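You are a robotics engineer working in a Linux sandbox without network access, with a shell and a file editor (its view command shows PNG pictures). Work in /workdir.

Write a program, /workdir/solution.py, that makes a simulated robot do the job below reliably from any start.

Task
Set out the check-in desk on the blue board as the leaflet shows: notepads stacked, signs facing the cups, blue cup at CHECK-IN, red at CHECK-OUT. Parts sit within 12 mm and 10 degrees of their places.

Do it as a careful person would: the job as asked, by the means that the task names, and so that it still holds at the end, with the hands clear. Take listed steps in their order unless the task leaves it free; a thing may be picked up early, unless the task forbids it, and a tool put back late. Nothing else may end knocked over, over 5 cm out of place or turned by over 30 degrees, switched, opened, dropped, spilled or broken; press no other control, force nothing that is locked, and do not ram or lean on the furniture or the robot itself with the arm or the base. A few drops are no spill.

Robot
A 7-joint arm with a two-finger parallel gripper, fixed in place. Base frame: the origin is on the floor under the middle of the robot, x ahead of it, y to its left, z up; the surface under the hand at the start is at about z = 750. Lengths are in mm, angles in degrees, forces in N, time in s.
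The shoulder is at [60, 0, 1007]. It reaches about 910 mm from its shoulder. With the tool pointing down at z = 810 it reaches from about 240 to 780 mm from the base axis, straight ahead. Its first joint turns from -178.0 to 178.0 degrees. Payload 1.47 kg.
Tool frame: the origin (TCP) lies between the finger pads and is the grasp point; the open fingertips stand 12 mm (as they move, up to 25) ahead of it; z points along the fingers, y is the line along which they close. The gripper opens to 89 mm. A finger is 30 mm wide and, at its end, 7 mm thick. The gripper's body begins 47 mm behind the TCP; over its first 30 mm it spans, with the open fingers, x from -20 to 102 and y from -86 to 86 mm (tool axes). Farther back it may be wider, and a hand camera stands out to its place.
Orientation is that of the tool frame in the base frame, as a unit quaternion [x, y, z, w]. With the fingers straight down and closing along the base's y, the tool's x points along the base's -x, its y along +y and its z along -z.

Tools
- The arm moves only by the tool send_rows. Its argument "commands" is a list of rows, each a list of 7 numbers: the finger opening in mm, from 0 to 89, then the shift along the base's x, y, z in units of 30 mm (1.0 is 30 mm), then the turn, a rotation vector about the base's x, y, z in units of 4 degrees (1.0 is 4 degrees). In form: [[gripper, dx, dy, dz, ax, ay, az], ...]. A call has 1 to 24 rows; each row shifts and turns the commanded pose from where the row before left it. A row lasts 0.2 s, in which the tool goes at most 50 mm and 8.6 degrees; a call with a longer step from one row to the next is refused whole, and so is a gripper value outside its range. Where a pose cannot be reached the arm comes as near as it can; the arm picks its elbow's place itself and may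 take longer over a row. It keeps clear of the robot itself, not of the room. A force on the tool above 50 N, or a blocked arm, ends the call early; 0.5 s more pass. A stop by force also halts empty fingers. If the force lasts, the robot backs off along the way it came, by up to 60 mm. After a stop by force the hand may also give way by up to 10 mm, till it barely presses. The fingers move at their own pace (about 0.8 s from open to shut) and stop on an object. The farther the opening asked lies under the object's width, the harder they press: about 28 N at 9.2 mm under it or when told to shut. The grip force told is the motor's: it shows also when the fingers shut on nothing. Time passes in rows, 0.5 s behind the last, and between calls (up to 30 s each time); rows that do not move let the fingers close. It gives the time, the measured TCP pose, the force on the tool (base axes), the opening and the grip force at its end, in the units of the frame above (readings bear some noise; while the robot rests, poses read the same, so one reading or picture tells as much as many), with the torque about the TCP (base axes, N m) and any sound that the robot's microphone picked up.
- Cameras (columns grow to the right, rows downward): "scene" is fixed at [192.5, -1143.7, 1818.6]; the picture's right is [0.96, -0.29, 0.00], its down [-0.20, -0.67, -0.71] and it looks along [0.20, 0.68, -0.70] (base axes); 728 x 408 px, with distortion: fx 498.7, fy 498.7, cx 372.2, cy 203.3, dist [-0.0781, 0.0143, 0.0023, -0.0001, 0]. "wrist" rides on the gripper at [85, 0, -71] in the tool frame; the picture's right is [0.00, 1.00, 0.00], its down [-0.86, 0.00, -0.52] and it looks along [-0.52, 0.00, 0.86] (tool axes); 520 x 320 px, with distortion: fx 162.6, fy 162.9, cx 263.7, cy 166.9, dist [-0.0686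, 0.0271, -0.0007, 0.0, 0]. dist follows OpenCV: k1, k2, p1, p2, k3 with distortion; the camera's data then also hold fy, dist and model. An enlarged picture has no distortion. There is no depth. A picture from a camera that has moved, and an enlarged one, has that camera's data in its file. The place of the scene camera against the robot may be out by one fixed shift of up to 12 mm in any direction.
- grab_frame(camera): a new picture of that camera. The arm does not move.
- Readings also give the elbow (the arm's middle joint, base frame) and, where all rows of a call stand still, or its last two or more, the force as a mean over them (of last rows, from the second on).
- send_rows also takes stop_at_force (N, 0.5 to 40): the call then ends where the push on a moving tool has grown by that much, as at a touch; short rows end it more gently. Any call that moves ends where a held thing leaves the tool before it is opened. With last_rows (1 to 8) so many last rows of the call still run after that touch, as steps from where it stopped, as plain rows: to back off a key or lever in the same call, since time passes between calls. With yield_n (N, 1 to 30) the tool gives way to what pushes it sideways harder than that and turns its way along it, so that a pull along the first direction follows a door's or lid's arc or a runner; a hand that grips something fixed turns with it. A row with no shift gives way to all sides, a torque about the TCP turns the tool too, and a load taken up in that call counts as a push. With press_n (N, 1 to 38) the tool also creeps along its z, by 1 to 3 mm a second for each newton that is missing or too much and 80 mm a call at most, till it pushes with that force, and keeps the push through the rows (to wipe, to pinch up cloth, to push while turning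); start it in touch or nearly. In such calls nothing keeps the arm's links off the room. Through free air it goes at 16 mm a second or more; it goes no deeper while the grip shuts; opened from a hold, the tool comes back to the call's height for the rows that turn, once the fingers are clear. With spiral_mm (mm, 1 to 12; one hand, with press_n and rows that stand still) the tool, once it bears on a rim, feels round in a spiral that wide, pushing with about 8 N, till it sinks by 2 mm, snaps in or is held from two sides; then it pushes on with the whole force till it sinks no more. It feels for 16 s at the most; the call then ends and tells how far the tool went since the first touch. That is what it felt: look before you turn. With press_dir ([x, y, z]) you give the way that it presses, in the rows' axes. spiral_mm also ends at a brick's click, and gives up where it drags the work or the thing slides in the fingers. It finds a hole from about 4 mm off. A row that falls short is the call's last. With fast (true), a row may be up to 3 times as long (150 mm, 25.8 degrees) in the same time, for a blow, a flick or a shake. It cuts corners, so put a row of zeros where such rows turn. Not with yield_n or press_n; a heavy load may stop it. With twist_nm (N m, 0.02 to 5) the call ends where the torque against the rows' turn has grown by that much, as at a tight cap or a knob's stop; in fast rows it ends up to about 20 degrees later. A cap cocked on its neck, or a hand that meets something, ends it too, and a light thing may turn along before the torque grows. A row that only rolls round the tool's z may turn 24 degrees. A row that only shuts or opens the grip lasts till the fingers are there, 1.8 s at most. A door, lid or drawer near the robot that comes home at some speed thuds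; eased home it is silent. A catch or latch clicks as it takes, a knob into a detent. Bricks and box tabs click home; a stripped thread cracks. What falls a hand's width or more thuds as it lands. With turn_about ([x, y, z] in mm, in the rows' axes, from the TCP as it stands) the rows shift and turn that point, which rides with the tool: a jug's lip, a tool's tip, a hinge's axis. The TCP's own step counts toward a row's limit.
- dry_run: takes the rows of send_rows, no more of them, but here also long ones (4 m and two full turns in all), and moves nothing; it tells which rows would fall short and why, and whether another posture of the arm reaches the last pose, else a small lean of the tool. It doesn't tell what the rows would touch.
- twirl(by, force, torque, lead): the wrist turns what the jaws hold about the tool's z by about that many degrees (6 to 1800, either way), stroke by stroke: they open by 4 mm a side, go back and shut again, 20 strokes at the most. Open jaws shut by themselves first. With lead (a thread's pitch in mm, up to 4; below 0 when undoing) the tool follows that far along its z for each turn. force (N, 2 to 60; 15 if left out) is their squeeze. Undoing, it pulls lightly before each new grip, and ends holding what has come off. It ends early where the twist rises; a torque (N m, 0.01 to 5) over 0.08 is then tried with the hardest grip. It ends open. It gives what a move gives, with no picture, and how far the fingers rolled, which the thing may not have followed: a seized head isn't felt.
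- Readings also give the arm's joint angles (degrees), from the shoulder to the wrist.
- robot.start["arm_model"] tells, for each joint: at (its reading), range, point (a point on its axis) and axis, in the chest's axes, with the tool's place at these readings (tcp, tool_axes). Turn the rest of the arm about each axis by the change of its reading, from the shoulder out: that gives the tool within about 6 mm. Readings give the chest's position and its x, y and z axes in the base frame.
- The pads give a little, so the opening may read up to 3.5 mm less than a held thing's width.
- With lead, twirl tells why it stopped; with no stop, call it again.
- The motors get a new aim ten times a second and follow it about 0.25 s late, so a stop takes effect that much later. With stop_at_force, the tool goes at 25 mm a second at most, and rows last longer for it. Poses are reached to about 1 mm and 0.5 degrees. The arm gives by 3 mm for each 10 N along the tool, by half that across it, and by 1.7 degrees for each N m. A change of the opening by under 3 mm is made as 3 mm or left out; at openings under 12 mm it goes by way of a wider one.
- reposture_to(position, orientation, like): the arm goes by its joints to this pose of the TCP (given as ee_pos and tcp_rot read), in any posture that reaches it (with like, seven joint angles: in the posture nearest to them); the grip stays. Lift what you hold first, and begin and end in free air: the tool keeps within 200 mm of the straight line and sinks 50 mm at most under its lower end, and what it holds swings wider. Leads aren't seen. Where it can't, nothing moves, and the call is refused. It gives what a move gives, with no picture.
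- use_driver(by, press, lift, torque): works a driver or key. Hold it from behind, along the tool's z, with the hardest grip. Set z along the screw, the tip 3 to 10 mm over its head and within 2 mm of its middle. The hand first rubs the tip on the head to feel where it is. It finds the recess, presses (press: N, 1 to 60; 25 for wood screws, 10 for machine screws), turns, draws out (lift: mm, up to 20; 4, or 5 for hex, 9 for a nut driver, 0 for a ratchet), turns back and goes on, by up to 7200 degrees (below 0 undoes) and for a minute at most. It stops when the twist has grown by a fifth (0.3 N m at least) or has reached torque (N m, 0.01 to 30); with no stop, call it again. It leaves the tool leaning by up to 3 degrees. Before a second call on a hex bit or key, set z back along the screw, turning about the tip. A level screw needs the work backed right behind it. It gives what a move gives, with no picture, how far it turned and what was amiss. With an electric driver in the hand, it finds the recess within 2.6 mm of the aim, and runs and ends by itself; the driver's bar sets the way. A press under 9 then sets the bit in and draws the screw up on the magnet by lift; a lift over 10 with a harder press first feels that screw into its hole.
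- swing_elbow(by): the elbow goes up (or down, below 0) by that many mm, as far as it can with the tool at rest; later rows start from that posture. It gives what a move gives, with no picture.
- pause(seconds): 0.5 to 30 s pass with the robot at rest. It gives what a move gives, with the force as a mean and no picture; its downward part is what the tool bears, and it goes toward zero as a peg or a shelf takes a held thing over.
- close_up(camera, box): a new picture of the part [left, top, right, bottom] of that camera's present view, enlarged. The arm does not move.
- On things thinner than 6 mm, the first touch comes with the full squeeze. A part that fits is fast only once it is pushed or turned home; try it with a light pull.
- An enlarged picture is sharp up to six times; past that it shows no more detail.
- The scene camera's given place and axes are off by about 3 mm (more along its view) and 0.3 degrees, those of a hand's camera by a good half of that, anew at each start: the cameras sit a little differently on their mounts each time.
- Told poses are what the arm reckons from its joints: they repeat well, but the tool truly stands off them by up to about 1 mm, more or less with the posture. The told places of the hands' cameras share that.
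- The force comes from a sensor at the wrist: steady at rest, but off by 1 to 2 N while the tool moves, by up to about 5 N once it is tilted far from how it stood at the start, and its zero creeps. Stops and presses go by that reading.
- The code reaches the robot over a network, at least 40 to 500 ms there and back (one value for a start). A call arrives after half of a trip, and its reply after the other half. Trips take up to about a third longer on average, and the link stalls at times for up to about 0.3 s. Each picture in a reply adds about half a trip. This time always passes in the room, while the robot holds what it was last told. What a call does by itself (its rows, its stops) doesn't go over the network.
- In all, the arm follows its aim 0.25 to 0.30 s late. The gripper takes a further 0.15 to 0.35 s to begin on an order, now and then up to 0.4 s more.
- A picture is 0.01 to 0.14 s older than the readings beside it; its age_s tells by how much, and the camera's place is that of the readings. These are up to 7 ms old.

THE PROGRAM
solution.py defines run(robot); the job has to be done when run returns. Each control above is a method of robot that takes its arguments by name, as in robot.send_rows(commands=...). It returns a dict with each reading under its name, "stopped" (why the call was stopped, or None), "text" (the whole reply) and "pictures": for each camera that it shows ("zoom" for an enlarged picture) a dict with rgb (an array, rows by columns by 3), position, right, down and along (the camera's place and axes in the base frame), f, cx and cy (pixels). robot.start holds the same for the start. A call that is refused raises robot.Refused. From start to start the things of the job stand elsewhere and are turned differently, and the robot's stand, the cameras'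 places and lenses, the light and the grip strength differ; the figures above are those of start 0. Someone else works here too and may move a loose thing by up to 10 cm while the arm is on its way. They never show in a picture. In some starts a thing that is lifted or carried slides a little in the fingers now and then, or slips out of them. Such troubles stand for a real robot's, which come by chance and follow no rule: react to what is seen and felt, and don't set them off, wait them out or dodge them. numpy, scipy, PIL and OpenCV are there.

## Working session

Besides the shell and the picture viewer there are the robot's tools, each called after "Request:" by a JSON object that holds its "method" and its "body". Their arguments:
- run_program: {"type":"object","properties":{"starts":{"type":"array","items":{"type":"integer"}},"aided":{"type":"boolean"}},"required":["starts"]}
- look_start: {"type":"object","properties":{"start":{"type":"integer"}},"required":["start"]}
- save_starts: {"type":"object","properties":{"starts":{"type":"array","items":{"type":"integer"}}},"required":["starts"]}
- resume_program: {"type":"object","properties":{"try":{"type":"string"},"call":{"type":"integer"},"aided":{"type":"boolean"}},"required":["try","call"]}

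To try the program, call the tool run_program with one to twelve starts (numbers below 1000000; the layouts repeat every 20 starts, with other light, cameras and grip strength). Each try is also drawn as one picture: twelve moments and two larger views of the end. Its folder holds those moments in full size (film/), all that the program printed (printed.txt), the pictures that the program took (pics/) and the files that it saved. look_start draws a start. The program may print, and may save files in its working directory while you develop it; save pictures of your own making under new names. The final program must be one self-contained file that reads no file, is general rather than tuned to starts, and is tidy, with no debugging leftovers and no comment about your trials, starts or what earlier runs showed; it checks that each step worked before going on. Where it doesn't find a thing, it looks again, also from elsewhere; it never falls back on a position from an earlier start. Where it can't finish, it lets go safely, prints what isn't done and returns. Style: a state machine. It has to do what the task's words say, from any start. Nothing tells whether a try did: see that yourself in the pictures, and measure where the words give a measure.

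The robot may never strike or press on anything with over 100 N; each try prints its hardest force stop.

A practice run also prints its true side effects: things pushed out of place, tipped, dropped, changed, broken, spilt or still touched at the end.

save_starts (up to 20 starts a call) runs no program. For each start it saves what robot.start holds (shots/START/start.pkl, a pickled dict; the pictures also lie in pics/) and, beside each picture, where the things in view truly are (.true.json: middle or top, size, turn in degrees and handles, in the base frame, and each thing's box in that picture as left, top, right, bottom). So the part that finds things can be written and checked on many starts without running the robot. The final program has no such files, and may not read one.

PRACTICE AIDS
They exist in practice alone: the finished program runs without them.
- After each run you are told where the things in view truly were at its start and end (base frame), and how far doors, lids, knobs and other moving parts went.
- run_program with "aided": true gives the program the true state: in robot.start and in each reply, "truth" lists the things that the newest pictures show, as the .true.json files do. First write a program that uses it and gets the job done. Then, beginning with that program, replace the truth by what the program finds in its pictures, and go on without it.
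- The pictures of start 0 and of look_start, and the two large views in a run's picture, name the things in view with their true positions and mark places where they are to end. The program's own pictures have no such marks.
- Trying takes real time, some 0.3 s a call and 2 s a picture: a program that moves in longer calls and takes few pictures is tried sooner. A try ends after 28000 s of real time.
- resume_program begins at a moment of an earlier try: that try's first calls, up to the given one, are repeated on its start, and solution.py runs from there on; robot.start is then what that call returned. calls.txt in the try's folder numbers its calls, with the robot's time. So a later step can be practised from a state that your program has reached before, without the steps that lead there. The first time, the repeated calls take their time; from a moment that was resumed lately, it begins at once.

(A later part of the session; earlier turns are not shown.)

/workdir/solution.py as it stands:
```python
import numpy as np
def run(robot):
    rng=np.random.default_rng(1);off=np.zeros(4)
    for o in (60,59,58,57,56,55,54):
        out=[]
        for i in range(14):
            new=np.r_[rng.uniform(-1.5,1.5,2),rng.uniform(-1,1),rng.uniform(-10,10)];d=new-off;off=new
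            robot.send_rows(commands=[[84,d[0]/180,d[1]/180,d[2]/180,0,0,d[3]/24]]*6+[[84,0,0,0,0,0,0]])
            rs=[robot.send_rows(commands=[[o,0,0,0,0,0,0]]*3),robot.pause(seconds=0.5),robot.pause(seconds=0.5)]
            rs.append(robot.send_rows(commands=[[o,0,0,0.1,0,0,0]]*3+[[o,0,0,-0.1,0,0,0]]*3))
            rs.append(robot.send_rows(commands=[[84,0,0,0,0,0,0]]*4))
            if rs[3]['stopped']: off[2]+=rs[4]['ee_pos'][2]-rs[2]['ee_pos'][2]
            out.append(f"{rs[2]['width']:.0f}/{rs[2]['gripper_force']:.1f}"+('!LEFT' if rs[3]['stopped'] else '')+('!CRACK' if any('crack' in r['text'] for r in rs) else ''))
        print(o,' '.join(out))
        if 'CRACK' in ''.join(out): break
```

View /workdir/runs/046_start104/film.png

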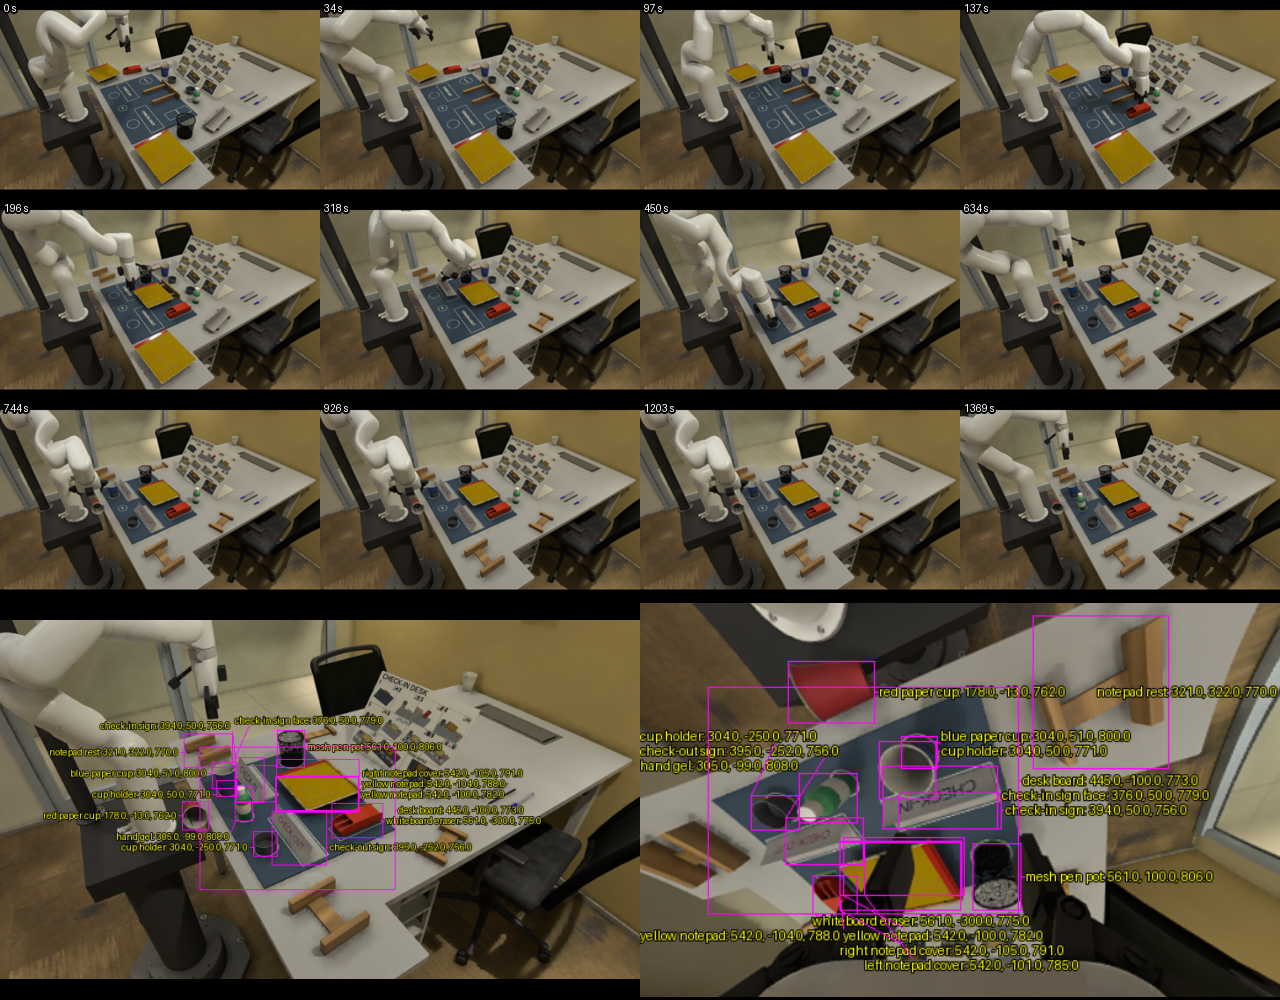

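```bash
cd /workdir && diff -r src old/src_1900 && echo same; cat build.sh; ./build.sh final; wc -l solution.py; grep -n "truth\|DBG\|open(" solution.py | head; python -c "import ast;ast.parse(open('solution.py').read())"; cp solution.py old/final_1925.py
```

```text
same
#!/bin/bash
# ./build.sh dev [extra files]  -> solution.py with harness;  ./build.sh final -> stripped
cd /workdir
if [ "$1" = dev ]; then shift; cat src/[a-g]_*.py dev/harness.py "$@" > solution.py
else cat src/[a-g]_*.py | grep -v '^ *DBG(' > solution.py; fi
python3 -m py_compile solution.py && wc -l solution.py
2084 solution.py
2084 solution.py
```

Request:
{"method": "run_program", "body": {"starts": [227,228,229,230,231,232,233,234,235,236,237,238]}}

```text
start 227: the program ran to its end; ended at 621 s after 399 calls; force stops 0; side effects: none; picture: runs/049_start227/film.png
truly, at the start (base frame, mm): mesh pen pot middle [525.0, -460.0, 800.0], turned -90.0 degrees; whiteboard eraser middle [522.0, 280.0, 769.0], turned -9.0 degrees; yellow notepad middle [338.0, 297.0, 792.0], turned -90.0 degrees; yellow notepad middle [337.0, -525.0, 792.0], turned -113.0 degrees; hand gel middle [740.0, -256.0, 802.0], turned -109.0 degrees; check-in sign middle [703.0, -451.0, 770.0], turned -169.0 degrees; check-out sign middle [731.0, 262.0, 770.0], turned 5.0 degrees; cup holder middle [737.0, -34.0, 765.0], turned -89.0 degrees; blue paper cup middle [727.0, 90.0, 790.0], turned -88.0 degrees; cup holder middle [716.0, -154.0, 765.0], turned -92.0 degrees; red paper cup middle [727.0, 90.0, 798.0], turned -88.0 degrees; desk board middle [445.0, -100.0, 773.0], turned -90.0 degrees; right notepad cover middle [336.0, -526.0, 795.0], turned to -0.0 degrees (shut 0.0, open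 182.0); check-in sign face middle [700.0, -434.0, 793.0], turned to -0.9 degrees (shut -55.0, open 60.0); sign rest middle [703.0, -451.0, 760.0], turned 11.0 degrees
truly, at the end (base frame, mm): mesh pen pot middle [560.0, 100.0, 806.0], turned -33.0 degrees; whiteboard eraser middle [561.0, -301.0, 775.0], turned 0.0 degrees; yellow notepad middle [542.0, -98.0, 788.0], turned -90.0 degrees; yellow notepad middle [542.0, -103.0, 782.0], turned -90.0 degrees; hand gel middle [305.0, -102.0, 808.0], turned -51.0 degrees; check-in sign middle [397.0, 49.0, 756.0], turned -90.0 degrees; check-out sign middle [396.0, -250.0, 756.0], turned -90.0 degrees; cup holder middle [306.0, 50.0, 771.0], turned -75.0 degrees; blue paper cup middle [305.0, 49.0, 800.0], turned -82.0 degrees; cup holder middle [304.0, -251.0, 771.0], turned -124.0 degrees; red paper cup middle [304.0, -250.0, 800.0], turned -139.0 degrees; check-in sign face middle [379.0, 49.0, 779.0], turned to -1.1 degrees (shut -55.0, open 60.0); notepad rest middle [338.0, 297.0, 770.0], turned -90.0 degrees; desk board middle [445.0, -100.0, 773.0], turned -90.0 degrees; left notepad cover middle [542.0, -98.0, 791.0], turned to -0.0 degrees (shut 0.0, open 182.0); check-out sign face middle [378.0, -250.0, 779.0], turned to -1.2 degrees (shut -55.0, open 60.0)
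truly, parts that move: right notepad cover turns from 0 (shut) to 182 (open) degrees: -0 at the start, -0 to -0 on the way, -0 at the end; check-in sign face turns from -55 (shut) to 60 (open) degrees: -0.9 at the start, -2.3 to 5.2 on the way, -1.1 at the end; left notepad cover turns from 0 (shut) to 182 (open) degrees: -0 at the start, -0 to -0 on the way, -0 at the end; check-out sign face turns from -55 (shut) to 60 (open) degrees: -0.9 at the start, -2.9 to 5.1 on the way, -1.2 at the end
The desk is set out.

start 228: the program ran to its end; ended at 687 s after 460 calls; force stops 0; side effects: none; picture: runs/049_start228/film.png
truly, at the start (base frame, mm): mesh pen pot middle [523.0, -462.0, 800.0], turned -85.0 degrees; whiteboard eraser middle [514.0, 264.0, 769.0], turned 21.0 degrees; yellow notepad middle [329.0, 347.0, 792.0], turned -93.0 degrees; yellow notepad middle [348.0, -519.0, 792.0], turned -82.0 degrees; hand gel middle [742.0, -259.0, 802.0], turned -85.0 degrees; check-in sign middle [697.0, -458.0, 770.0], turned -168.0 degrees; check-out sign middle [737.0, 235.0, 770.0], turned 9.0 degrees; cup holder middle [731.0, -58.0, 765.0], turned -91.0 degrees; blue paper cup middle [724.0, 75.0, 790.0], turned -95.0 degrees; cup holder middle [722.0, -179.0, 765.0], turned -107.0 degrees; red paper cup middle [724.0, 75.0, 798.0], turned -95.0 degrees; desk board middle [445.0, -100.0, 773.0], turned -90.0 degrees; right notepad cover middle [348.0, -520.0, 795.0], turned to -0.0 degrees (shut 0.0, open 182.0); check-in sign face middle [694.0, -440.0, 793.0], turned to -0.9 degrees (shut -55.0, open 60.0); notepad rest middle [348.0, -519.0, 770.0], turned -82.0 degrees; sign rest middle [697.0, -458.0, 760.0], turned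 12.0 degrees
truly, at the end (base frame, mm): mesh pen pot middle [559.0, 101.0, 806.0], turned -29.0 degrees; whiteboard eraser middle [561.0, -301.0, 775.0], turned 0.0 degrees; yellow notepad middle [542.0, -97.0, 788.0], turned -90.0 degrees; yellow notepad middle [542.0, -99.0, 782.0], turned -90.0 degrees; hand gel middle [304.0, -101.0, 808.0], turned -147.0 degrees; check-in sign middle [394.0, 49.0, 756.0], turned -90.0 degrees; check-out sign middle [396.0, -252.0, 756.0], turned -90.0 degrees; cup holder middle [305.0, 50.0, 771.0], turned -75.0 degrees; blue paper cup middle [304.0, 50.0, 800.0], turned -90.0 degrees; cup holder middle [304.0, -250.0, 771.0], turned -108.0 degrees; red paper cup middle [304.0, -249.0, 800.0], turned -168.0 degrees; check-in sign face middle [376.0, 49.0, 779.0], turned to -1.1 degrees (shut -55.0, open 60.0); notepad rest middle [329.0, 347.0, 770.0], turned -93.0 degrees; desk board middle [445.0, -100.0, 773.0], turned -90.0 degrees; left notepad cover middle [542.0, -98.0, 791.0], turned to -0.0 degrees (shut 0.0, open 182.0); check-out sign face middle [377.0, -252.0, 780.0], turned to -0.2 degrees (shut -55.0, open 60.0)
truly, parts that move: right notepad cover turns from 0 (shut) to 182 (open) degrees: -0 at the start, -0 to 0.1 on the way, -0 at the end; check-in sign face turns from -55 (shut) to 60 (open) degrees: -0.9 at the start, -3 to 5.3 on the way, -1.1 at the end; left notepad cover turns from 0 (shut) to 182 (open) degrees: -0 at the start, -0 to -0 on the way, -0 at the end; check-out sign face turns from -55 (shut) to 60 (open) degrees: -0.9 at the start, -1.8 to 5.6 on the way, -0.2 at the end
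set_down: the red cup has slipped out
The desk is set out.

start 229: the program ran to its end; ended at 736 s after 440 calls; force stops 0; side effects: none; picture: runs/049_start229/film.png
truly, at the start (base frame, mm): mesh pen pot middle [535.0, -443.0, 800.0], turned -91.0 degrees; whiteboard eraser middle [531.0, 278.0, 769.0], turned -6.0 degrees; yellow notepad middle [335.0, 323.0, 792.0], turned -82.0 degrees; yellow notepad middle [324.0, -528.0, 792.0], turned -81.0 degrees; hand gel middle [700.0, -295.0, 802.0], turned -107.0 degrees; check-in sign middle [712.0, -463.0, 770.0], turned 161.0 degrees; check-out sign middle [738.0, 222.0, 770.0], turned 1.0 degrees; cup holder middle [713.0, -19.0, 765.0], turned -73.0 degrees; blue paper cup middle [714.0, 111.0, 790.0], turned -96.0 degrees; cup holder middle [717.0, -170.0, 765.0], turned -87.0 degrees; red paper cup middle [714.0, 111.0, 798.0], turned -96.0 degrees; desk board middle [445.0, -100.0, 773.0], turned -90.0 degrees; left notepad cover middle [335.0, 322.0, 795.0], turned to -0.0 degrees (shut 0.0, open 182.0); check-out sign face middle [738.0, 204.0, 793.0], turned to -0.9 degrees (shut -55.0, open 60.0); sign rest middle [738.0, 222.0, 760.0], turned 180.0 degrees
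truly, at the end (base frame, mm): mesh pen pot middle [560.0, 99.0, 806.0], turned -37.0 degrees; whiteboard eraser middle [561.0, -301.0, 775.0], turned 0.0 degrees; yellow notepad middle [542.0, -101.0, 788.0], turned -90.0 degrees; yellow notepad middle [542.0, -98.0, 782.0], turned -90.0 degrees; hand gel middle [305.0, -99.0, 808.0], turned -165.0 degrees; check-in sign middle [397.0, 49.0, 756.0], turned -90.0 degrees; check-out sign middle [394.0, -250.0, 756.0], turned -89.0 degrees; cup holder middle [305.0, 50.0, 771.0], turned -60.0 degrees; blue paper cup middle [304.0, 51.0, 800.0], turned -94.0 degrees; cup holder middle [305.0, -250.0, 771.0], turned -118.0 degrees; red paper cup middle [304.0, -250.0, 800.0], turned -151.0 degrees; check-in sign face middle [379.0, 49.0, 779.0], turned to -1.1 degrees (shut -55.0, open 60.0); notepad rest middle [335.0, 323.0, 770.0], turned -82.0 degrees; desk board middle [445.0, -100.0, 773.0], turned -90.0 degrees; left notepad cover middle [542.0, -101.0, 791.0], turned to -0.0 degrees (shut 0.0, open 182.0); right notepad cover middle [542.0, -98.0, 785.0], turned to -0.0 degrees (shut 0.0, open 182.0)
truly, parts that move: left notepad cover turns from 0 (shut) to 182 (open) degrees: -0 at the start, -0 to -0 on the way, -0 at the end; check-out sign face turns from -55 (shut) to 60 (open) degrees: -0.9 at the start, -2 to 6.1 on the way, -0.2 at the end; right notepad cover turns from 0 (shut) to 182 (open) degrees: -0 at the start, -0 to -0 on the way, -0 at the end; check-in sign face turns from -55 (shut) to 60 (open) degrees: -0.9 at the start, -18.7 to 5 on the way, -1.1 at the end
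carry: stopped in row 16: the held thing left the tool; the commanded pose is now the measured one
The desk is set out.

start 230: the program ran to its end; ended at 695 s after 427 calls; force stops 0; side effects: none; picture: runs/049_start230/film.png
truly, at the start (base frame, mm): mesh pen pot middle [520.0, -445.0, 800.0], turned -91.0 degrees; whiteboard eraser middle [525.0, 262.0, 769.0], turned -1.0 degrees; yellow notepad middle [327.0, 338.0, 792.0], turned -89.0 degrees; yellow notepad middle [366.0, -539.0, 792.0], turned -93.0 degrees; hand gel middle [731.0, -261.0, 802.0], turned -84.0 degrees; check-in sign middle [695.0, -456.0, 770.0], turned 159.0 degrees; check-out sign middle [720.0, 231.0, 770.0], turned 1.0 degrees; cup holder middle [723.0, -60.0, 765.0], turned -112.0 degrees; blue paper cup middle [725.0, 73.0, 790.0], turned -115.0 degrees; cup holder middle [743.0, -165.0, 765.0], turned -89.0 degrees; red paper cup middle [725.0, 73.0, 798.0], turned -115.0 degrees; desk board middle [445.0, -100.0, 773.0], turned -90.0 degrees
truly, at the end (base frame, mm): mesh pen pot middle [560.0, 100.0, 806.0], turned -32.0 degrees; whiteboard eraser middle [561.0, -300.0, 775.0], turned 0.0 degrees; yellow notepad middle [543.0, -96.0, 788.0], turned -90.0 degrees; yellow notepad middle [543.0, -99.0, 782.0], turned -90.0 degrees; hand gel middle [304.0, -101.0, 808.0], turned -23.0 degrees; check-in sign middle [394.0, 49.0, 756.0], turned -90.0 degrees; check-out sign middle [395.0, -250.0, 756.0], turned -89.0 degrees; cup holder middle [304.0, 48.0, 771.0], turned -92.0 degrees; blue paper cup middle [304.0, 49.0, 800.0], turned -111.0 degrees; cup holder middle [305.0, -250.0, 771.0], turned -91.0 degrees; red paper cup middle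 [304.0, -249.0, 800.0], turned -168.0 degrees; check-in sign face middle [377.0, 49.0, 779.0], turned to -1.1 degrees (shut -55.0, open 60.0); notepad rest middle [327.0, 338.0, 770.0], turned -89.0 degrees; desk board middle [445.0, -100.0, 773.0], turned -90.0 degrees; left notepad cover middle [543.0, -97.0, 791.0], turned to -0.0 degrees (shut 0.0, open 182.0); check-out sign face middle [377.0, -250.0, 779.0], turned to -0.8 degrees (shut -55.0, open 60.0)
truly, parts that move: left notepad cover turns from 0 (shut) to 182 (open) degrees: -0 at the start, -0 to -0 on the way, -0 at the end; check-out sign face turns from -55 (shut) to 60 (open) degrees: -0.9 at the start, -4.9 to 6 on the way, -0.8 at the end; right notepad cover turns from 0 (shut) to 182 (open) degrees: -0 at the start, -0 to 0.1 on the way, -0 at the end; check-in sign face turns from -55 (shut) to 60 (open) degrees: -0.9 at the start, -5.7 to 5 on the way, -1.1 at the end
approach: the eraser has moved
The desk is set out.

start 231: the program ran to its end; ended at 668 s after 397 calls; force stops 0; side effects: none; picture: runs/049_start231/film.png
truly, at the start (base frame, mm): mesh pen pot middle [511.0, -355.0, 800.0], turned -95.0 degrees; whiteboard eraser middle [530.0, 370.0, 769.0], turned 0.0 degrees; yellow notepad middle [350.0, 400.0, 792.0], turned -88.0 degrees; yellow notepad middle [320.0, -447.0, 792.0], turned -96.0 degrees; hand gel middle [704.0, -185.0, 802.0], turned -98.0 degrees; check-in sign middle [725.0, -341.0, 770.0], turned 178.0 degrees; check-out sign middle [721.0, 354.0, 770.0], turned -3.0 degrees; cup holder middle [701.0, 56.0, 765.0], turned -99.0 degrees; blue paper cup middle [716.0, 210.0, 790.0], turned -107.0 degrees; cup holder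 middle [721.0, -60.0, 765.0], turned -101.0 degrees; red paper cup middle [716.0, 210.0, 798.0], turned -107.0 degrees; left notepad cover middle [350.0, 399.0, 795.0], turned to -0.0 degrees (shut 0.0, open 182.0)
truly, at the end (base frame, mm): mesh pen pot middle [560.0, 199.0, 806.0], turned -36.0 degrees; whiteboard eraser middle [561.0, -199.0, 775.0], turned 0.0 degrees; yellow notepad middle [543.0, -1.0, 788.0], turned -90.0 degrees; yellow notepad middle [543.0, 1.0, 782.0], turned -90.0 degrees; hand gel middle [305.0, 0.0, 808.0], turned -82.0 degrees; check-in sign middle [396.0, 150.0, 756.0], turned -90.0 degrees; check-out sign middle [397.0, -148.0, 756.0], turned -91.0 degrees; cup holder middle [305.0, -150.0, 771.0], turned -136.0 degrees; blue paper cup middle [306.0, 152.0, 800.0], turned -34.0 degrees; cup holder middle [305.0, 152.0, 771.0], turned -124.0 degrees; red paper cup middle [305.0, -148.0, 800.0], turned -96.0 degrees; check-in sign face middle [378.0, 150.0, 779.0], turned to -1.0 degrees (shut -55.0, open 60.0); desk board middle [445.0, 0.0, 773.0], turned -90.0 degrees; left notepad cover middle [543.0, -2.0, 791.0], turned to -0.0 degrees (shut 0.0, open 182.0); right notepad cover middle [543.0, 0.0, 785.0], turned to -0.0 degrees (shut 0.0, open 182.0); check-out sign face middle [379.0, -148.0, 779.0], turned to -1.1 degrees (shut -55.0, open 60.0)
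truly, parts that move: left notepad cover turns from 0 (shut) to 182 (open) degrees: -0 at the start, -0 to -0 on the way, -0 at the end; right notepad cover turns from 0 (shut) to 182 (open) degrees: -0 at the start, -0 to -0 on the way, -0 at the end; check-in sign face turns from -55 (shut) to 60 (open) degrees: -0.9 at the start, -2.4 to 5.2 on the way, -1 at the end; check-out sign face turns from -55 (shut) to 60 (open) degrees: -0.9 at the start, -2.2 to 5.3 on the way, -1.1 at the end
The desk is set out.

start 232: the program ran to its end; ended at 644 s after 427 calls; force stops 0; side effects: none; picture: runs/049_start232/film.png
truly, at the start (base frame, mm): mesh pen pot middle [497.0, -548.0, 800.0], turned -91.0 degrees; whiteboard eraser middle [523.0, 154.0, 769.0], turned 11.0 degrees; yellow notepad middle [340.0, 229.0, 792.0], turned -87.0 degrees; yellow notepad middle [342.0, -604.0, 792.0], turned -88.0 degrees; hand gel middle [738.0, -390.0, 802.0], turned -68.0 degrees; check-in sign middle [717.0, -565.0, 770.0], turned -176.0 degrees; check-out sign middle [718.0, 153.0, 770.0], turned -3.0 degrees; cup holder middle [728.0, -147.0, 765.0], turned -110.0 degrees; blue paper cup middle [735.0, -26.0, 790.0], turned -96.0 degrees; cup holder middle [740.0, -255.0, 765.0], turned -109.0 degrees; red paper cup middle [735.0, -26.0, 798.0], turned -96.0 degrees; left notepad cover middle [340.0, 229.0, 795.0], turned to -0.0 degrees (shut 0.0, open 182.0); check-out sign face middle [716.0, 135.0, 793.0], turned to -0.9 degrees (shut -55.0, open 60.0); sign rest middle [718.0, 153.0, 760.0], turned 176.0 degrees
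truly, at the end (base frame, mm): mesh pen pot middle [560.0, -2.0, 806.0], turned -42.0 degrees; whiteboard eraser middle [562.0, -401.0, 775.0], turned 0.0 degrees; yellow notepad middle [542.0, -201.0, 782.0], turned -90.0 degrees; yellow notepad middle [542.0, -200.0, 788.0], turned -90.0 degrees; hand gel middle [304.0, -201.0, 808.0], turned -18.0 degrees; check-in sign middle [396.0, -49.0, 756.0], turned -91.0 degrees; check-out sign middle [395.0, -351.0, 756.0], turned -90.0 degrees; cup holder middle [305.0, -50.0, 771.0], turned -79.0 degrees; blue paper cup middle [305.0, -50.0, 800.0], turned -165.0 degrees; cup holder middle [305.0, -350.0, 771.0], turned -144.0 degrees; red paper cup middle [306.0, -350.0, 800.0], turned 152.0 degrees; notepad rest middle [340.0, 229.0, 770.0], turned -87.0 degrees; check-in sign face middle [378.0, -49.0, 779.0], turned to -1.1 degrees (shut -55.0, open 60.0); desk board middle [445.0, -200.0, 773.0], turned -90.0 degrees; right notepad cover middle [542.0, -201.0, 791.0], turned to -0.0 degrees (shut 0.0, open 182.0)
truly, parts that move: left notepad cover turns from 0 (shut) to 182 (open) degrees: -0 at the start, -0 to -0 on the way, -0 at the end; check-out sign face turns from -55 (shut) to 60 (open) degrees: -0.9 at the start, -2.6 to 5.2 on the way, -1.2 at the end; right notepad cover turns from 0 (shut) to 182 (open) degrees: -0 at the start, -0 to -0 on the way, -0 at the end; check-in sign face turns from -55 (shut) to 60 (open) degrees: -0.9 at the start, -2.8 to 5.4 on the way, -1.1 at the end
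approach: the pen pot has moved
The desk is set out.

start 233: the program ran to its end; ended at 802 s after 396 calls; force stops 0; side effects: none; picture: runs/049_start233/film.png
truly, at the start (base frame, mm): mesh pen pot middle [509.0, -480.0, 800.0], turned -94.0 degrees; whiteboard eraser middle [528.0, 272.0, 769.0], turned -12.0 degrees; yellow notepad middle [327.0, 309.0, 792.0], turned -79.0 degrees; yellow notepad middle [340.0, -535.0, 792.0], turned -89.0 degrees; hand gel middle [722.0, -283.0, 802.0], turned -84.0 degrees; check-in sign middle [711.0, -463.0, 770.0], turned 156.0 degrees; check-out sign middle [732.0, 240.0, 770.0], turned 7.0 degrees; cup holder middle [714.0, -56.0, 765.0], turned -84.0 degrees; blue paper cup middle [711.0, 103.0, 790.0], turned -88.0 degrees; cup holder middle [705.0, -179.0, 765.0], turned -68.0 degrees; red paper cup middle [711.0, 103.0, 798.0], turned -88.0 degrees; desk board middle [445.0, -100.0, 773.0], turned -90.0 degrees; left notepad cover middle [327.0, 308.0, 795.0], turned to -0.0 degrees (shut 0.0, open 182.0)
truly, at the end (base frame, mm): mesh pen pot middle [561.0, 99.0, 806.0], turned -37.0 degrees; whiteboard eraser middle [560.0, -301.0, 775.0], turned 0.0 degrees; yellow notepad middle [543.0, -102.0, 788.0], turned -90.0 degrees; yellow notepad middle [543.0, -102.0, 782.0], turned -90.0 degrees; hand gel middle [305.0, -100.0, 808.0], turned -114.0 degrees; check-in sign middle [396.0, 49.0, 756.0], turned -89.0 degrees; check-out sign middle [396.0, -251.0, 756.0], turned -90.0 degrees; cup holder middle [304.0, 50.0, 771.0], turned -68.0 degrees; blue paper cup middle [304.0, 50.0, 800.0], turned -83.0 degrees; cup holder middle [305.0, -250.0, 771.0], turned -98.0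 degrees; red paper cup middle [305.0, -250.0, 800.0], turned -141.0 degrees; check-in sign face middle [378.0, 49.0, 779.0], turned to -0.9 degrees (shut -55.0, open 60.0); notepad rest middle [327.0, 309.0, 770.0], turned -79.0 degrees; desk board middle [445.0, -100.0, 773.0], turned -90.0 degrees; left notepad cover middle [543.0, -103.0, 791.0], turned to -0.0 degrees (shut 0.0, open 182.0); check-out sign face middle [378.0, -251.0, 779.0], turned to -1.0 degrees (shut -55.0, open 60.0)
truly, parts that move: left notepad cover turns from 0 (shut) to 182 (open) degrees: -0 at the start, -0 to -0 on the way, -0 at the end; right notepad cover turns from 0 (shut) to 182 (open) degrees: -0 at the start, -0 to -0 on the way, -0 at the end; check-out sign face turns from -55 (shut) to 60 (open) degrees: -0.9 at the start, -2.9 to 5.1 on the way, -1 at the end; check-in sign face turns from -55 (shut) to 60 (open) degrees: -0.9 at the start, -16.1 to 5.2 on the way, -0.9 at the end
The desk is set out.

start 234: the program ran to its end; ended at 763 s after 426 calls; force stops 0; side effects: none; picture: runs/049_start234/film.png
truly, at the start (base frame, mm): mesh pen pot middle [553.0, -374.0, 800.0], turned -102.0 degrees; whiteboard eraser middle [513.0, 380.0, 769.0], turned 0.0 degrees; yellow notepad middle [323.0, 401.0, 792.0], turned -87.0 degrees; yellow notepad middle [357.0, -417.0, 792.0], turned -92.0 degrees; hand gel middle [729.0, -179.0, 802.0], turned -64.0 degrees; check-in sign middle [736.0, -361.0, 770.0], turned 163.0 degrees; check-out sign middle [716.0, 338.0, 770.0], turned -3.0 degrees; cup holder middle [711.0, 82.0, 765.0], turned -106.0 degrees; blue paper cup middle [714.0, 179.0, 790.0], turned -71.0 degrees; cup holder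 middle [721.0, -52.0, 765.0], turned -107.0 degrees; red paper cup middle [714.0, 179.0, 798.0], turned -71.0 degrees; desk board middle [445.0, 0.0, 773.0], turned -90.0 degrees
truly, at the end (base frame, mm): mesh pen pot middle [561.0, 199.0, 806.0], turned -39.0 degrees; whiteboard eraser middle [561.0, -200.0, 775.0], turned 0.0 degrees; yellow notepad middle [543.0, -3.0, 788.0], turned -90.0 degrees; yellow notepad middle [543.0, -3.0, 782.0], turned -90.0 degrees; hand gel middle [306.0, 0.0, 808.0], turned 11.0 degrees; check-in sign middle [397.0, 148.0, 756.0], turned -90.0 degrees; check-out sign middle [393.0, -150.0, 756.0], turned -88.0 degrees; cup holder middle [305.0, -150.0, 771.0], turned -145.0 degrees; blue paper cup middle [305.0, 151.0, 800.0], turned -26.0 degrees; cup holder middle [306.0, 151.0, 771.0], turned -132.0 degrees; red paper cup middle [306.0, -149.0, 800.0], turned -88.0 degrees; check-in sign face middle [379.0, 148.0, 779.0], turned to -1.0 degrees (shut -55.0, open 60.0); desk board middle [445.0, 0.0, 773.0], turned -90.0 degrees; left notepad cover middle [543.0, -3.0, 791.0], turned to -0.0 degrees (shut 0.0, open 182.0); check-out sign face middle [375.0, -150.0, 780.0], turned to 0.2 degrees (shut -55.0, open 60.0); notepad rest middle [323.0, 401.0, 770.0], turned -87.0 degrees
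truly, parts that move: left notepad cover turns from 0 (shut) to 182 (open) degrees: -0 at the start, -0 to -0 on the way, -0 at the end; right notepad cover turns from 0 (shut) to 182 (open) degrees: -0 at the start, -0 to -0 on the way, -0 at the end; check-in sign face turns from -55 (shut) to 60 (open) degrees: -0.9 at the start, -19.2 to 5.2 on the way, -1 at the end; check-out sign face turns from -55 (shut) to 60 (open) degrees: -0.9 at the start, -1.7 to 6.4 on the way, 0.2 at the end
The desk is set out.

start 235: the program ran to its end; ended at 661 s after 395 calls; force stops 0; side effects: none; picture: runs/049_start235/film.png
truly, at the start (base frame, mm): mesh pen pot middle [512.0, -408.0, 800.0], turned -73.0 degrees; whiteboard eraser middle [528.0, 296.0, 769.0], turned 4.0 degrees; yellow notepad middle [340.0, 379.0, 792.0], turned -83.0 degrees; yellow notepad middle [335.0, -455.0, 792.0], turned -87.0 degrees; hand gel middle [694.0, -207.0, 802.0], turned -92.0 degrees; check-in sign middle [711.0, -392.0, 770.0], turned -166.0 degrees; check-out sign middle [727.0, 298.0, 770.0], turned 11.0 degrees; cup holder middle [701.0, -8.0, 765.0], turned -90.0 degrees; blue paper cup middle [720.0, 126.0, 790.0], turned -101.0 degrees; cup holder middle [700.0, -119.0, 765.0], turned -85.0 degrees; red paper cup middle [720.0, 126.0, 798.0], turned -101.0 degrees; desk board middle [445.0, -50.0, 773.0], turned -90.0 degrees; right notepad cover middle [335.0, -456.0, 795.0], turned to -0.0 degrees (shut 0.0, open 182.0); notepad rest middle [335.0, -455.0, 770.0], turned -87.0 degrees; check-in sign face middle [707.0, -375.0, 793.0], turned to -0.9 degrees (shut -55.0, open 60.0); sign rest middle [711.0, -392.0, 760.0], turned 14.0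 degrees
truly, at the end (base frame, mm): mesh pen pot middle [560.0, 146.0, 806.0], turned -13.0 degrees; whiteboard eraser middle [560.0, -251.0, 775.0], turned 0.0 degrees; yellow notepad middle [543.0, -51.0, 788.0], turned -90.0 degrees; yellow notepad middle [543.0, -52.0, 782.0], turned -90.0 degrees; hand gel middle [304.0, -50.0, 808.0], turned -86.0 degrees; check-in sign middle [394.0, 101.0, 756.0], turned -90.0 degrees; check-out sign middle [395.0, -201.0, 756.0], turned -91.0 degrees; cup holder middle [305.0, 99.0, 771.0], turned -67.0 degrees; blue paper cup middle [305.0, 99.0, 800.0], turned -88.0 degrees; cup holder middle [305.0, -201.0, 771.0], turned -114.0 degrees; red paper cup middle [305.0, -202.0, 800.0], turned -149.0 degrees; check-in sign face middle [376.0, 101.0, 779.0], turned to -1.1 degrees (shut -55.0, open 60.0); desk board middle [445.0, -50.0, 773.0], turned -90.0 degrees; notepad rest middle [340.0, 379.0, 770.0], turned -83.0 degrees; left notepad cover middle [543.0, -51.0, 791.0], turned to -0.0 degrees (shut 0.0, open 182.0); check-out sign face middle [377.0, -201.0, 779.0], turned to -1.1 degrees (shut -55.0, open 60.0)
truly, parts that move: right notepad cover turns from 0 (shut) to 182 (open) degrees: -0 at the start, -0 to -0 on the way, -0 at the end; check-in sign face turns from -55 (shut) to 60 (open) degrees: -0.9 at the start, -2.9 to 5.3 on the way, -1.1 at the end; left notepad cover turns from 0 (shut) to 182 (open) degrees: -0 at the start, -0 to -0 on the way, -0 at the end; check-out sign face turns from -55 (shut) to 60 (open) degrees: -0.9 at the start, -14.9 to 5.2 on the way, -1.1 at the end
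The desk is set out.

start 236: the program ran to its end; ended at 647 s after 399 calls; force stops 0; side effects: none; picture: runs/049_start236/film.png
truly, at the start (base frame, mm): mesh pen pot middle [519.0, -462.0, 800.0], turned -94.0 degrees; whiteboard eraser middle [530.0, 265.0, 769.0], turned 1.0 degrees; yellow notepad middle [321.0, 313.0, 792.0], turned -93.0 degrees; yellow notepad middle [334.0, -505.0, 792.0], turned -92.0 degrees; hand gel middle [738.0, -296.0, 802.0], turned -79.0 degrees; check-in sign middle [741.0, -459.0, 770.0], turned -174.0 degrees; check-out sign middle [719.0, 258.0, 770.0], turned 1.0 degrees; cup holder middle [707.0, -12.0, 765.0], turned -106.0 degrees; blue paper cup middle [716.0, 94.0, 790.0], turned -67.0 degrees; cup holder middle [718.0, -153.0, 765.0], turned -98.0 degrees; red paper cup middle [716.0, 94.0, 798.0], turned -67.0 degrees; left notepad cover middle [321.0, 312.0, 795.0], turned to -0.0 degrees (shut 0.0, open 182.0); desk board middle [445.0, -100.0, 773.0], turned -90.0 degrees; notepad rest middle [321.0, 313.0, 770.0], turned -93.0 degrees; check-out sign face middle [719.0, 240.0, 793.0], turned to -0.9 degrees (shut -55.0, open 60.0); sign rest middle [719.0, 258.0, 760.0], turned 180.0 degrees
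truly, at the end (base frame, mm): mesh pen pot middle [559.0, 99.0, 806.0], turned -39.0 degrees; whiteboard eraser middle [561.0, -300.0, 775.0], turned 0.0 degrees; yellow notepad middle [542.0, -100.0, 782.0], turned -90.0 degrees; yellow notepad middle [542.0, -104.0, 788.0], turned -90.0 degrees; hand gel middle [305.0, -100.0, 808.0], turned -137.0 degrees; check-in sign middle [394.0, 51.0, 756.0], turned -89.0 degrees; check-out sign middle [396.0, -250.0, 756.0], turned -90.0 degrees; cup holder middle [304.0, 50.0, 771.0], turned -123.0 degrees; blue paper cup middle [303.0, 49.0, 800.0], turned -61.0 degrees; cup holder middle [306.0, -250.0, 771.0], turned -131.0 degrees; red paper cup middle [305.0, -249.0, 800.0], turned -117.0 degrees; check-in sign face middle [376.0, 51.0, 779.0], turned to -1.1 degrees (shut -55.0, open 60.0); notepad rest middle [321.0, 313.0, 770.0], turned -93.0 degrees; desk board middle [445.0, -100.0, 773.0], turned -90.0 degrees; right notepad cover middle [542.0, -105.0, 791.0], turned to -0.0 degrees (shut 0.0, open 182.0); left notepad cover middle [542.0, -101.0, 785.0], turned to -0.0 degrees (shut 0.0, open 182.0)
truly, parts that move: left notepad cover turns from 0 (shut) to 182 (open) degrees: -0 at the start, -0 to -0 on the way, -0 at the end; check-out sign face turns from -55 (shut) to 60 (open) degrees: -0.9 at the start, -1.9 to 5.1 on the way, -1.2 at the end; right notepad cover turns from 0 (shut) to 182 (open) degrees: -0 at the start, -0 to -0 on the way, -0 at the end; check-in sign face turns from -55 (shut) to 60 (open) degrees: -0.9 at the start, -2.5 to 5.3 on the way, -1.1 at the end
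The desk is set out.

start 237: the program ran to its end; ended at 680 s after 399 calls; force stops 0; side effects: none; picture: runs/049_start237/film.png
truly, at the start (base frame, mm): mesh pen pot middle [513.0, -469.0, 800.0], turned -86.0 degrees; whiteboard eraser middle [511.0, 242.0, 769.0], turned 19.0 degrees; yellow notepad middle [325.0, 327.0, 792.0], turned -94.0 degrees; yellow notepad middle [331.0, -529.0, 792.0], turned -77.0 degrees; hand gel middle [737.0, -303.0, 802.0], turned -109.0 degrees; check-in sign middle [704.0, -453.0, 770.0], turned -169.0 degrees; check-out sign middle [718.0, 227.0, 770.0], turned 1.0 degrees; cup holder middle [727.0, -34.0, 765.0], turned -114.0 degrees; blue paper cup middle [708.0, 80.0, 790.0], turned -82.0 degrees; cup holder middle [725.0, -155.0, 765.0], turned -111.0 degrees; red paper cup middle [708.0, 80.0, 798.0], turned -82.0 degrees; right notepad cover middle [332.0, -529.0, 795.0], turned to -0.0 degrees (shut 0.0, open 182.0); notepad rest middle [331.0, -529.0, 770.0], turned -77.0 degrees; desk board middle [445.0, -100.0, 773.0], turned -90.0 degrees; check-in sign face middle [701.0, -435.0, 793.0], turned to -0.9 degrees (shut -55.0, open 60.0)
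truly, at the end (base frame, mm): mesh pen pot middle [557.0, 97.0, 806.0], turned -27.0 degrees; whiteboard eraser middle [560.0, -301.0, 775.0], turned 0.0 degrees; yellow notepad middle [542.0, -97.0, 788.0], turned -90.0 degrees; yellow notepad middle [542.0, -100.0, 782.0], turned -90.0 degrees; hand gel middle [306.0, -99.0, 808.0], turned -166.0 degrees; check-in sign middle [395.0, 48.0, 756.0], turned -89.0 degrees; check-out sign middle [395.0, -249.0, 756.0], turned -90.0 degrees; cup holder middle [305.0, 51.0, 771.0], turned -100.0 degrees; blue paper cup middle [305.0, 50.0, 800.0], turned -76.0 degrees; cup holder middle [305.0, -249.0, 771.0], turned -143.0 degrees; red paper cup middle [305.0, -249.0, 800.0], turned -131.0 degrees; check-in sign face middle [377.0, 48.0, 779.0], turned to -0.7 degrees (shut -55.0, open 60.0); notepad rest middle [325.0, 327.0, 770.0], turned -94.0 degrees; desk board middle [445.0, -100.0, 773.0], turned -90.0 degrees; left notepad cover middle [542.0, -98.0, 791.0], turned to -0.0 degrees (shut 0.0, open 182.0); check-out sign face middle [377.0, -249.0, 779.0], turned to -1.1 degrees (shut -55.0, open 60.0)
truly, parts that move: right notepad cover turns from 0 (shut) to 182 (open) degrees: -0 at the start, -0 to -0 on the way, -0 at the end; check-in sign face turns from -55 (shut) to 60 (open) degrees: -0.9 at the start, -2.4 to 5.3 on the way, -0.7 at the end; left notepad cover turns from 0 (shut) to 182 (open) degrees: -0 at the start, -0 to -0 on the way, -0 at the end; check-out sign face turns from -55 (shut) to 60 (open) degrees: -0.9 at the start, -5.8 to 5.1 on the way, -1.1 at the end
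The desk is set out.

start 238: the program ran to its end; ended at 805 s after 423 calls; force stops 0; side effects: none; picture: runs/049_start238/film.png
truly, at the start (base frame, mm): mesh pen pot middle [512.0, -364.0, 800.0], turned -88.0 degrees; whiteboard eraser middle [529.0, 356.0, 769.0], turned 9.0 degrees; yellow notepad middle [343.0, 427.0, 792.0], turned -93.0 degrees; yellow notepad middle [322.0, -445.0, 792.0], turned -75.0 degrees; hand gel middle [723.0, -160.0, 802.0], turned -112.0 degrees; check-in sign middle [698.0, -354.0, 770.0], turned 160.0 degrees; check-out sign middle [734.0, 346.0, 770.0], turned -7.0 degrees; cup holder middle [744.0, 88.0, 765.0], turned -80.0 degrees; blue paper cup middle [737.0, 190.0, 790.0], turned -75.0 degrees; cup holder middle [744.0, -66.0, 765.0], turned -92.0 degrees; red paper cup middle [737.0, 190.0, 798.0], turned -75.0 degrees; desk board middle [445.0, 0.0, 773.0], turned -90.0 degrees; left notepad cover middle [343.0, 426.0, 795.0], turned to -0.0 degrees (shut 0.0, open 182.0)
truly, at the end (base frame, mm): mesh pen pot middle [560.0, 199.0, 806.0], turned -28.0 degrees; whiteboard eraser middle [560.0, -200.0, 775.0], turned 0.0 degrees; yellow notepad middle [543.0, -1.0, 782.0], turned -90.0 degrees; yellow notepad middle [543.0, 2.0, 788.0], turned -90.0 degrees; hand gel middle [304.0, 0.0, 808.0], turned -158.0 degrees; check-in sign middle [395.0, 149.0, 756.0], turned -89.0 degrees; check-out sign middle [390.0, -152.0, 756.0], turned -87.0 degrees; cup holder middle [305.0, -149.0, 771.0], turned -89.0 degrees; blue paper cup middle [303.0, 151.0, 800.0], turned 0.0 degrees; cup holder middle [304.0, 151.0, 771.0], turned -66.0 degrees; red paper cup middle [305.0, -149.0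, 800.0], turned -64.0 degrees; check-in sign face middle [377.0, 149.0, 779.0], turned to -0.9 degrees (shut -55.0, open 60.0); desk board middle [445.0, 0.0, 773.0], turned -90.0 degrees; right notepad cover middle [543.0, 1.0, 791.0], turned to -0.0 degrees (shut 0.0, open 182.0); check-out sign face middle [371.0, -153.0, 780.0], turned to 0.8 degrees (shut -55.0, open 60.0); notepad rest middle [343.0, 427.0, 770.0], turned -93.0 degrees
truly, parts that move: left notepad cover turns from 0 (shut) to 182 (open) degrees: -0 at the start, -0 to -0 on the way, -0 at the end; right notepad cover turns from 0 (shut) to 182 (open) degrees: -0 at the start, -0 to -0 on the way, -0 at the end; check-in sign face turns from -55 (shut) to 60 (open) degrees: -0.9 at the start, -2.8 to 5.1 on the way, -0.9 at the end; check-out sign face turns from -55 (shut) to 60 (open) degrees: -0.9 at the start, -1.9 to 5.8 on the way, 0.8 at the end
take: stopped in row 7: the force on the tool changed by as much as was asked; the commanded pose now lies on the row's line, as far along as the tool got
The desk is set out.
```

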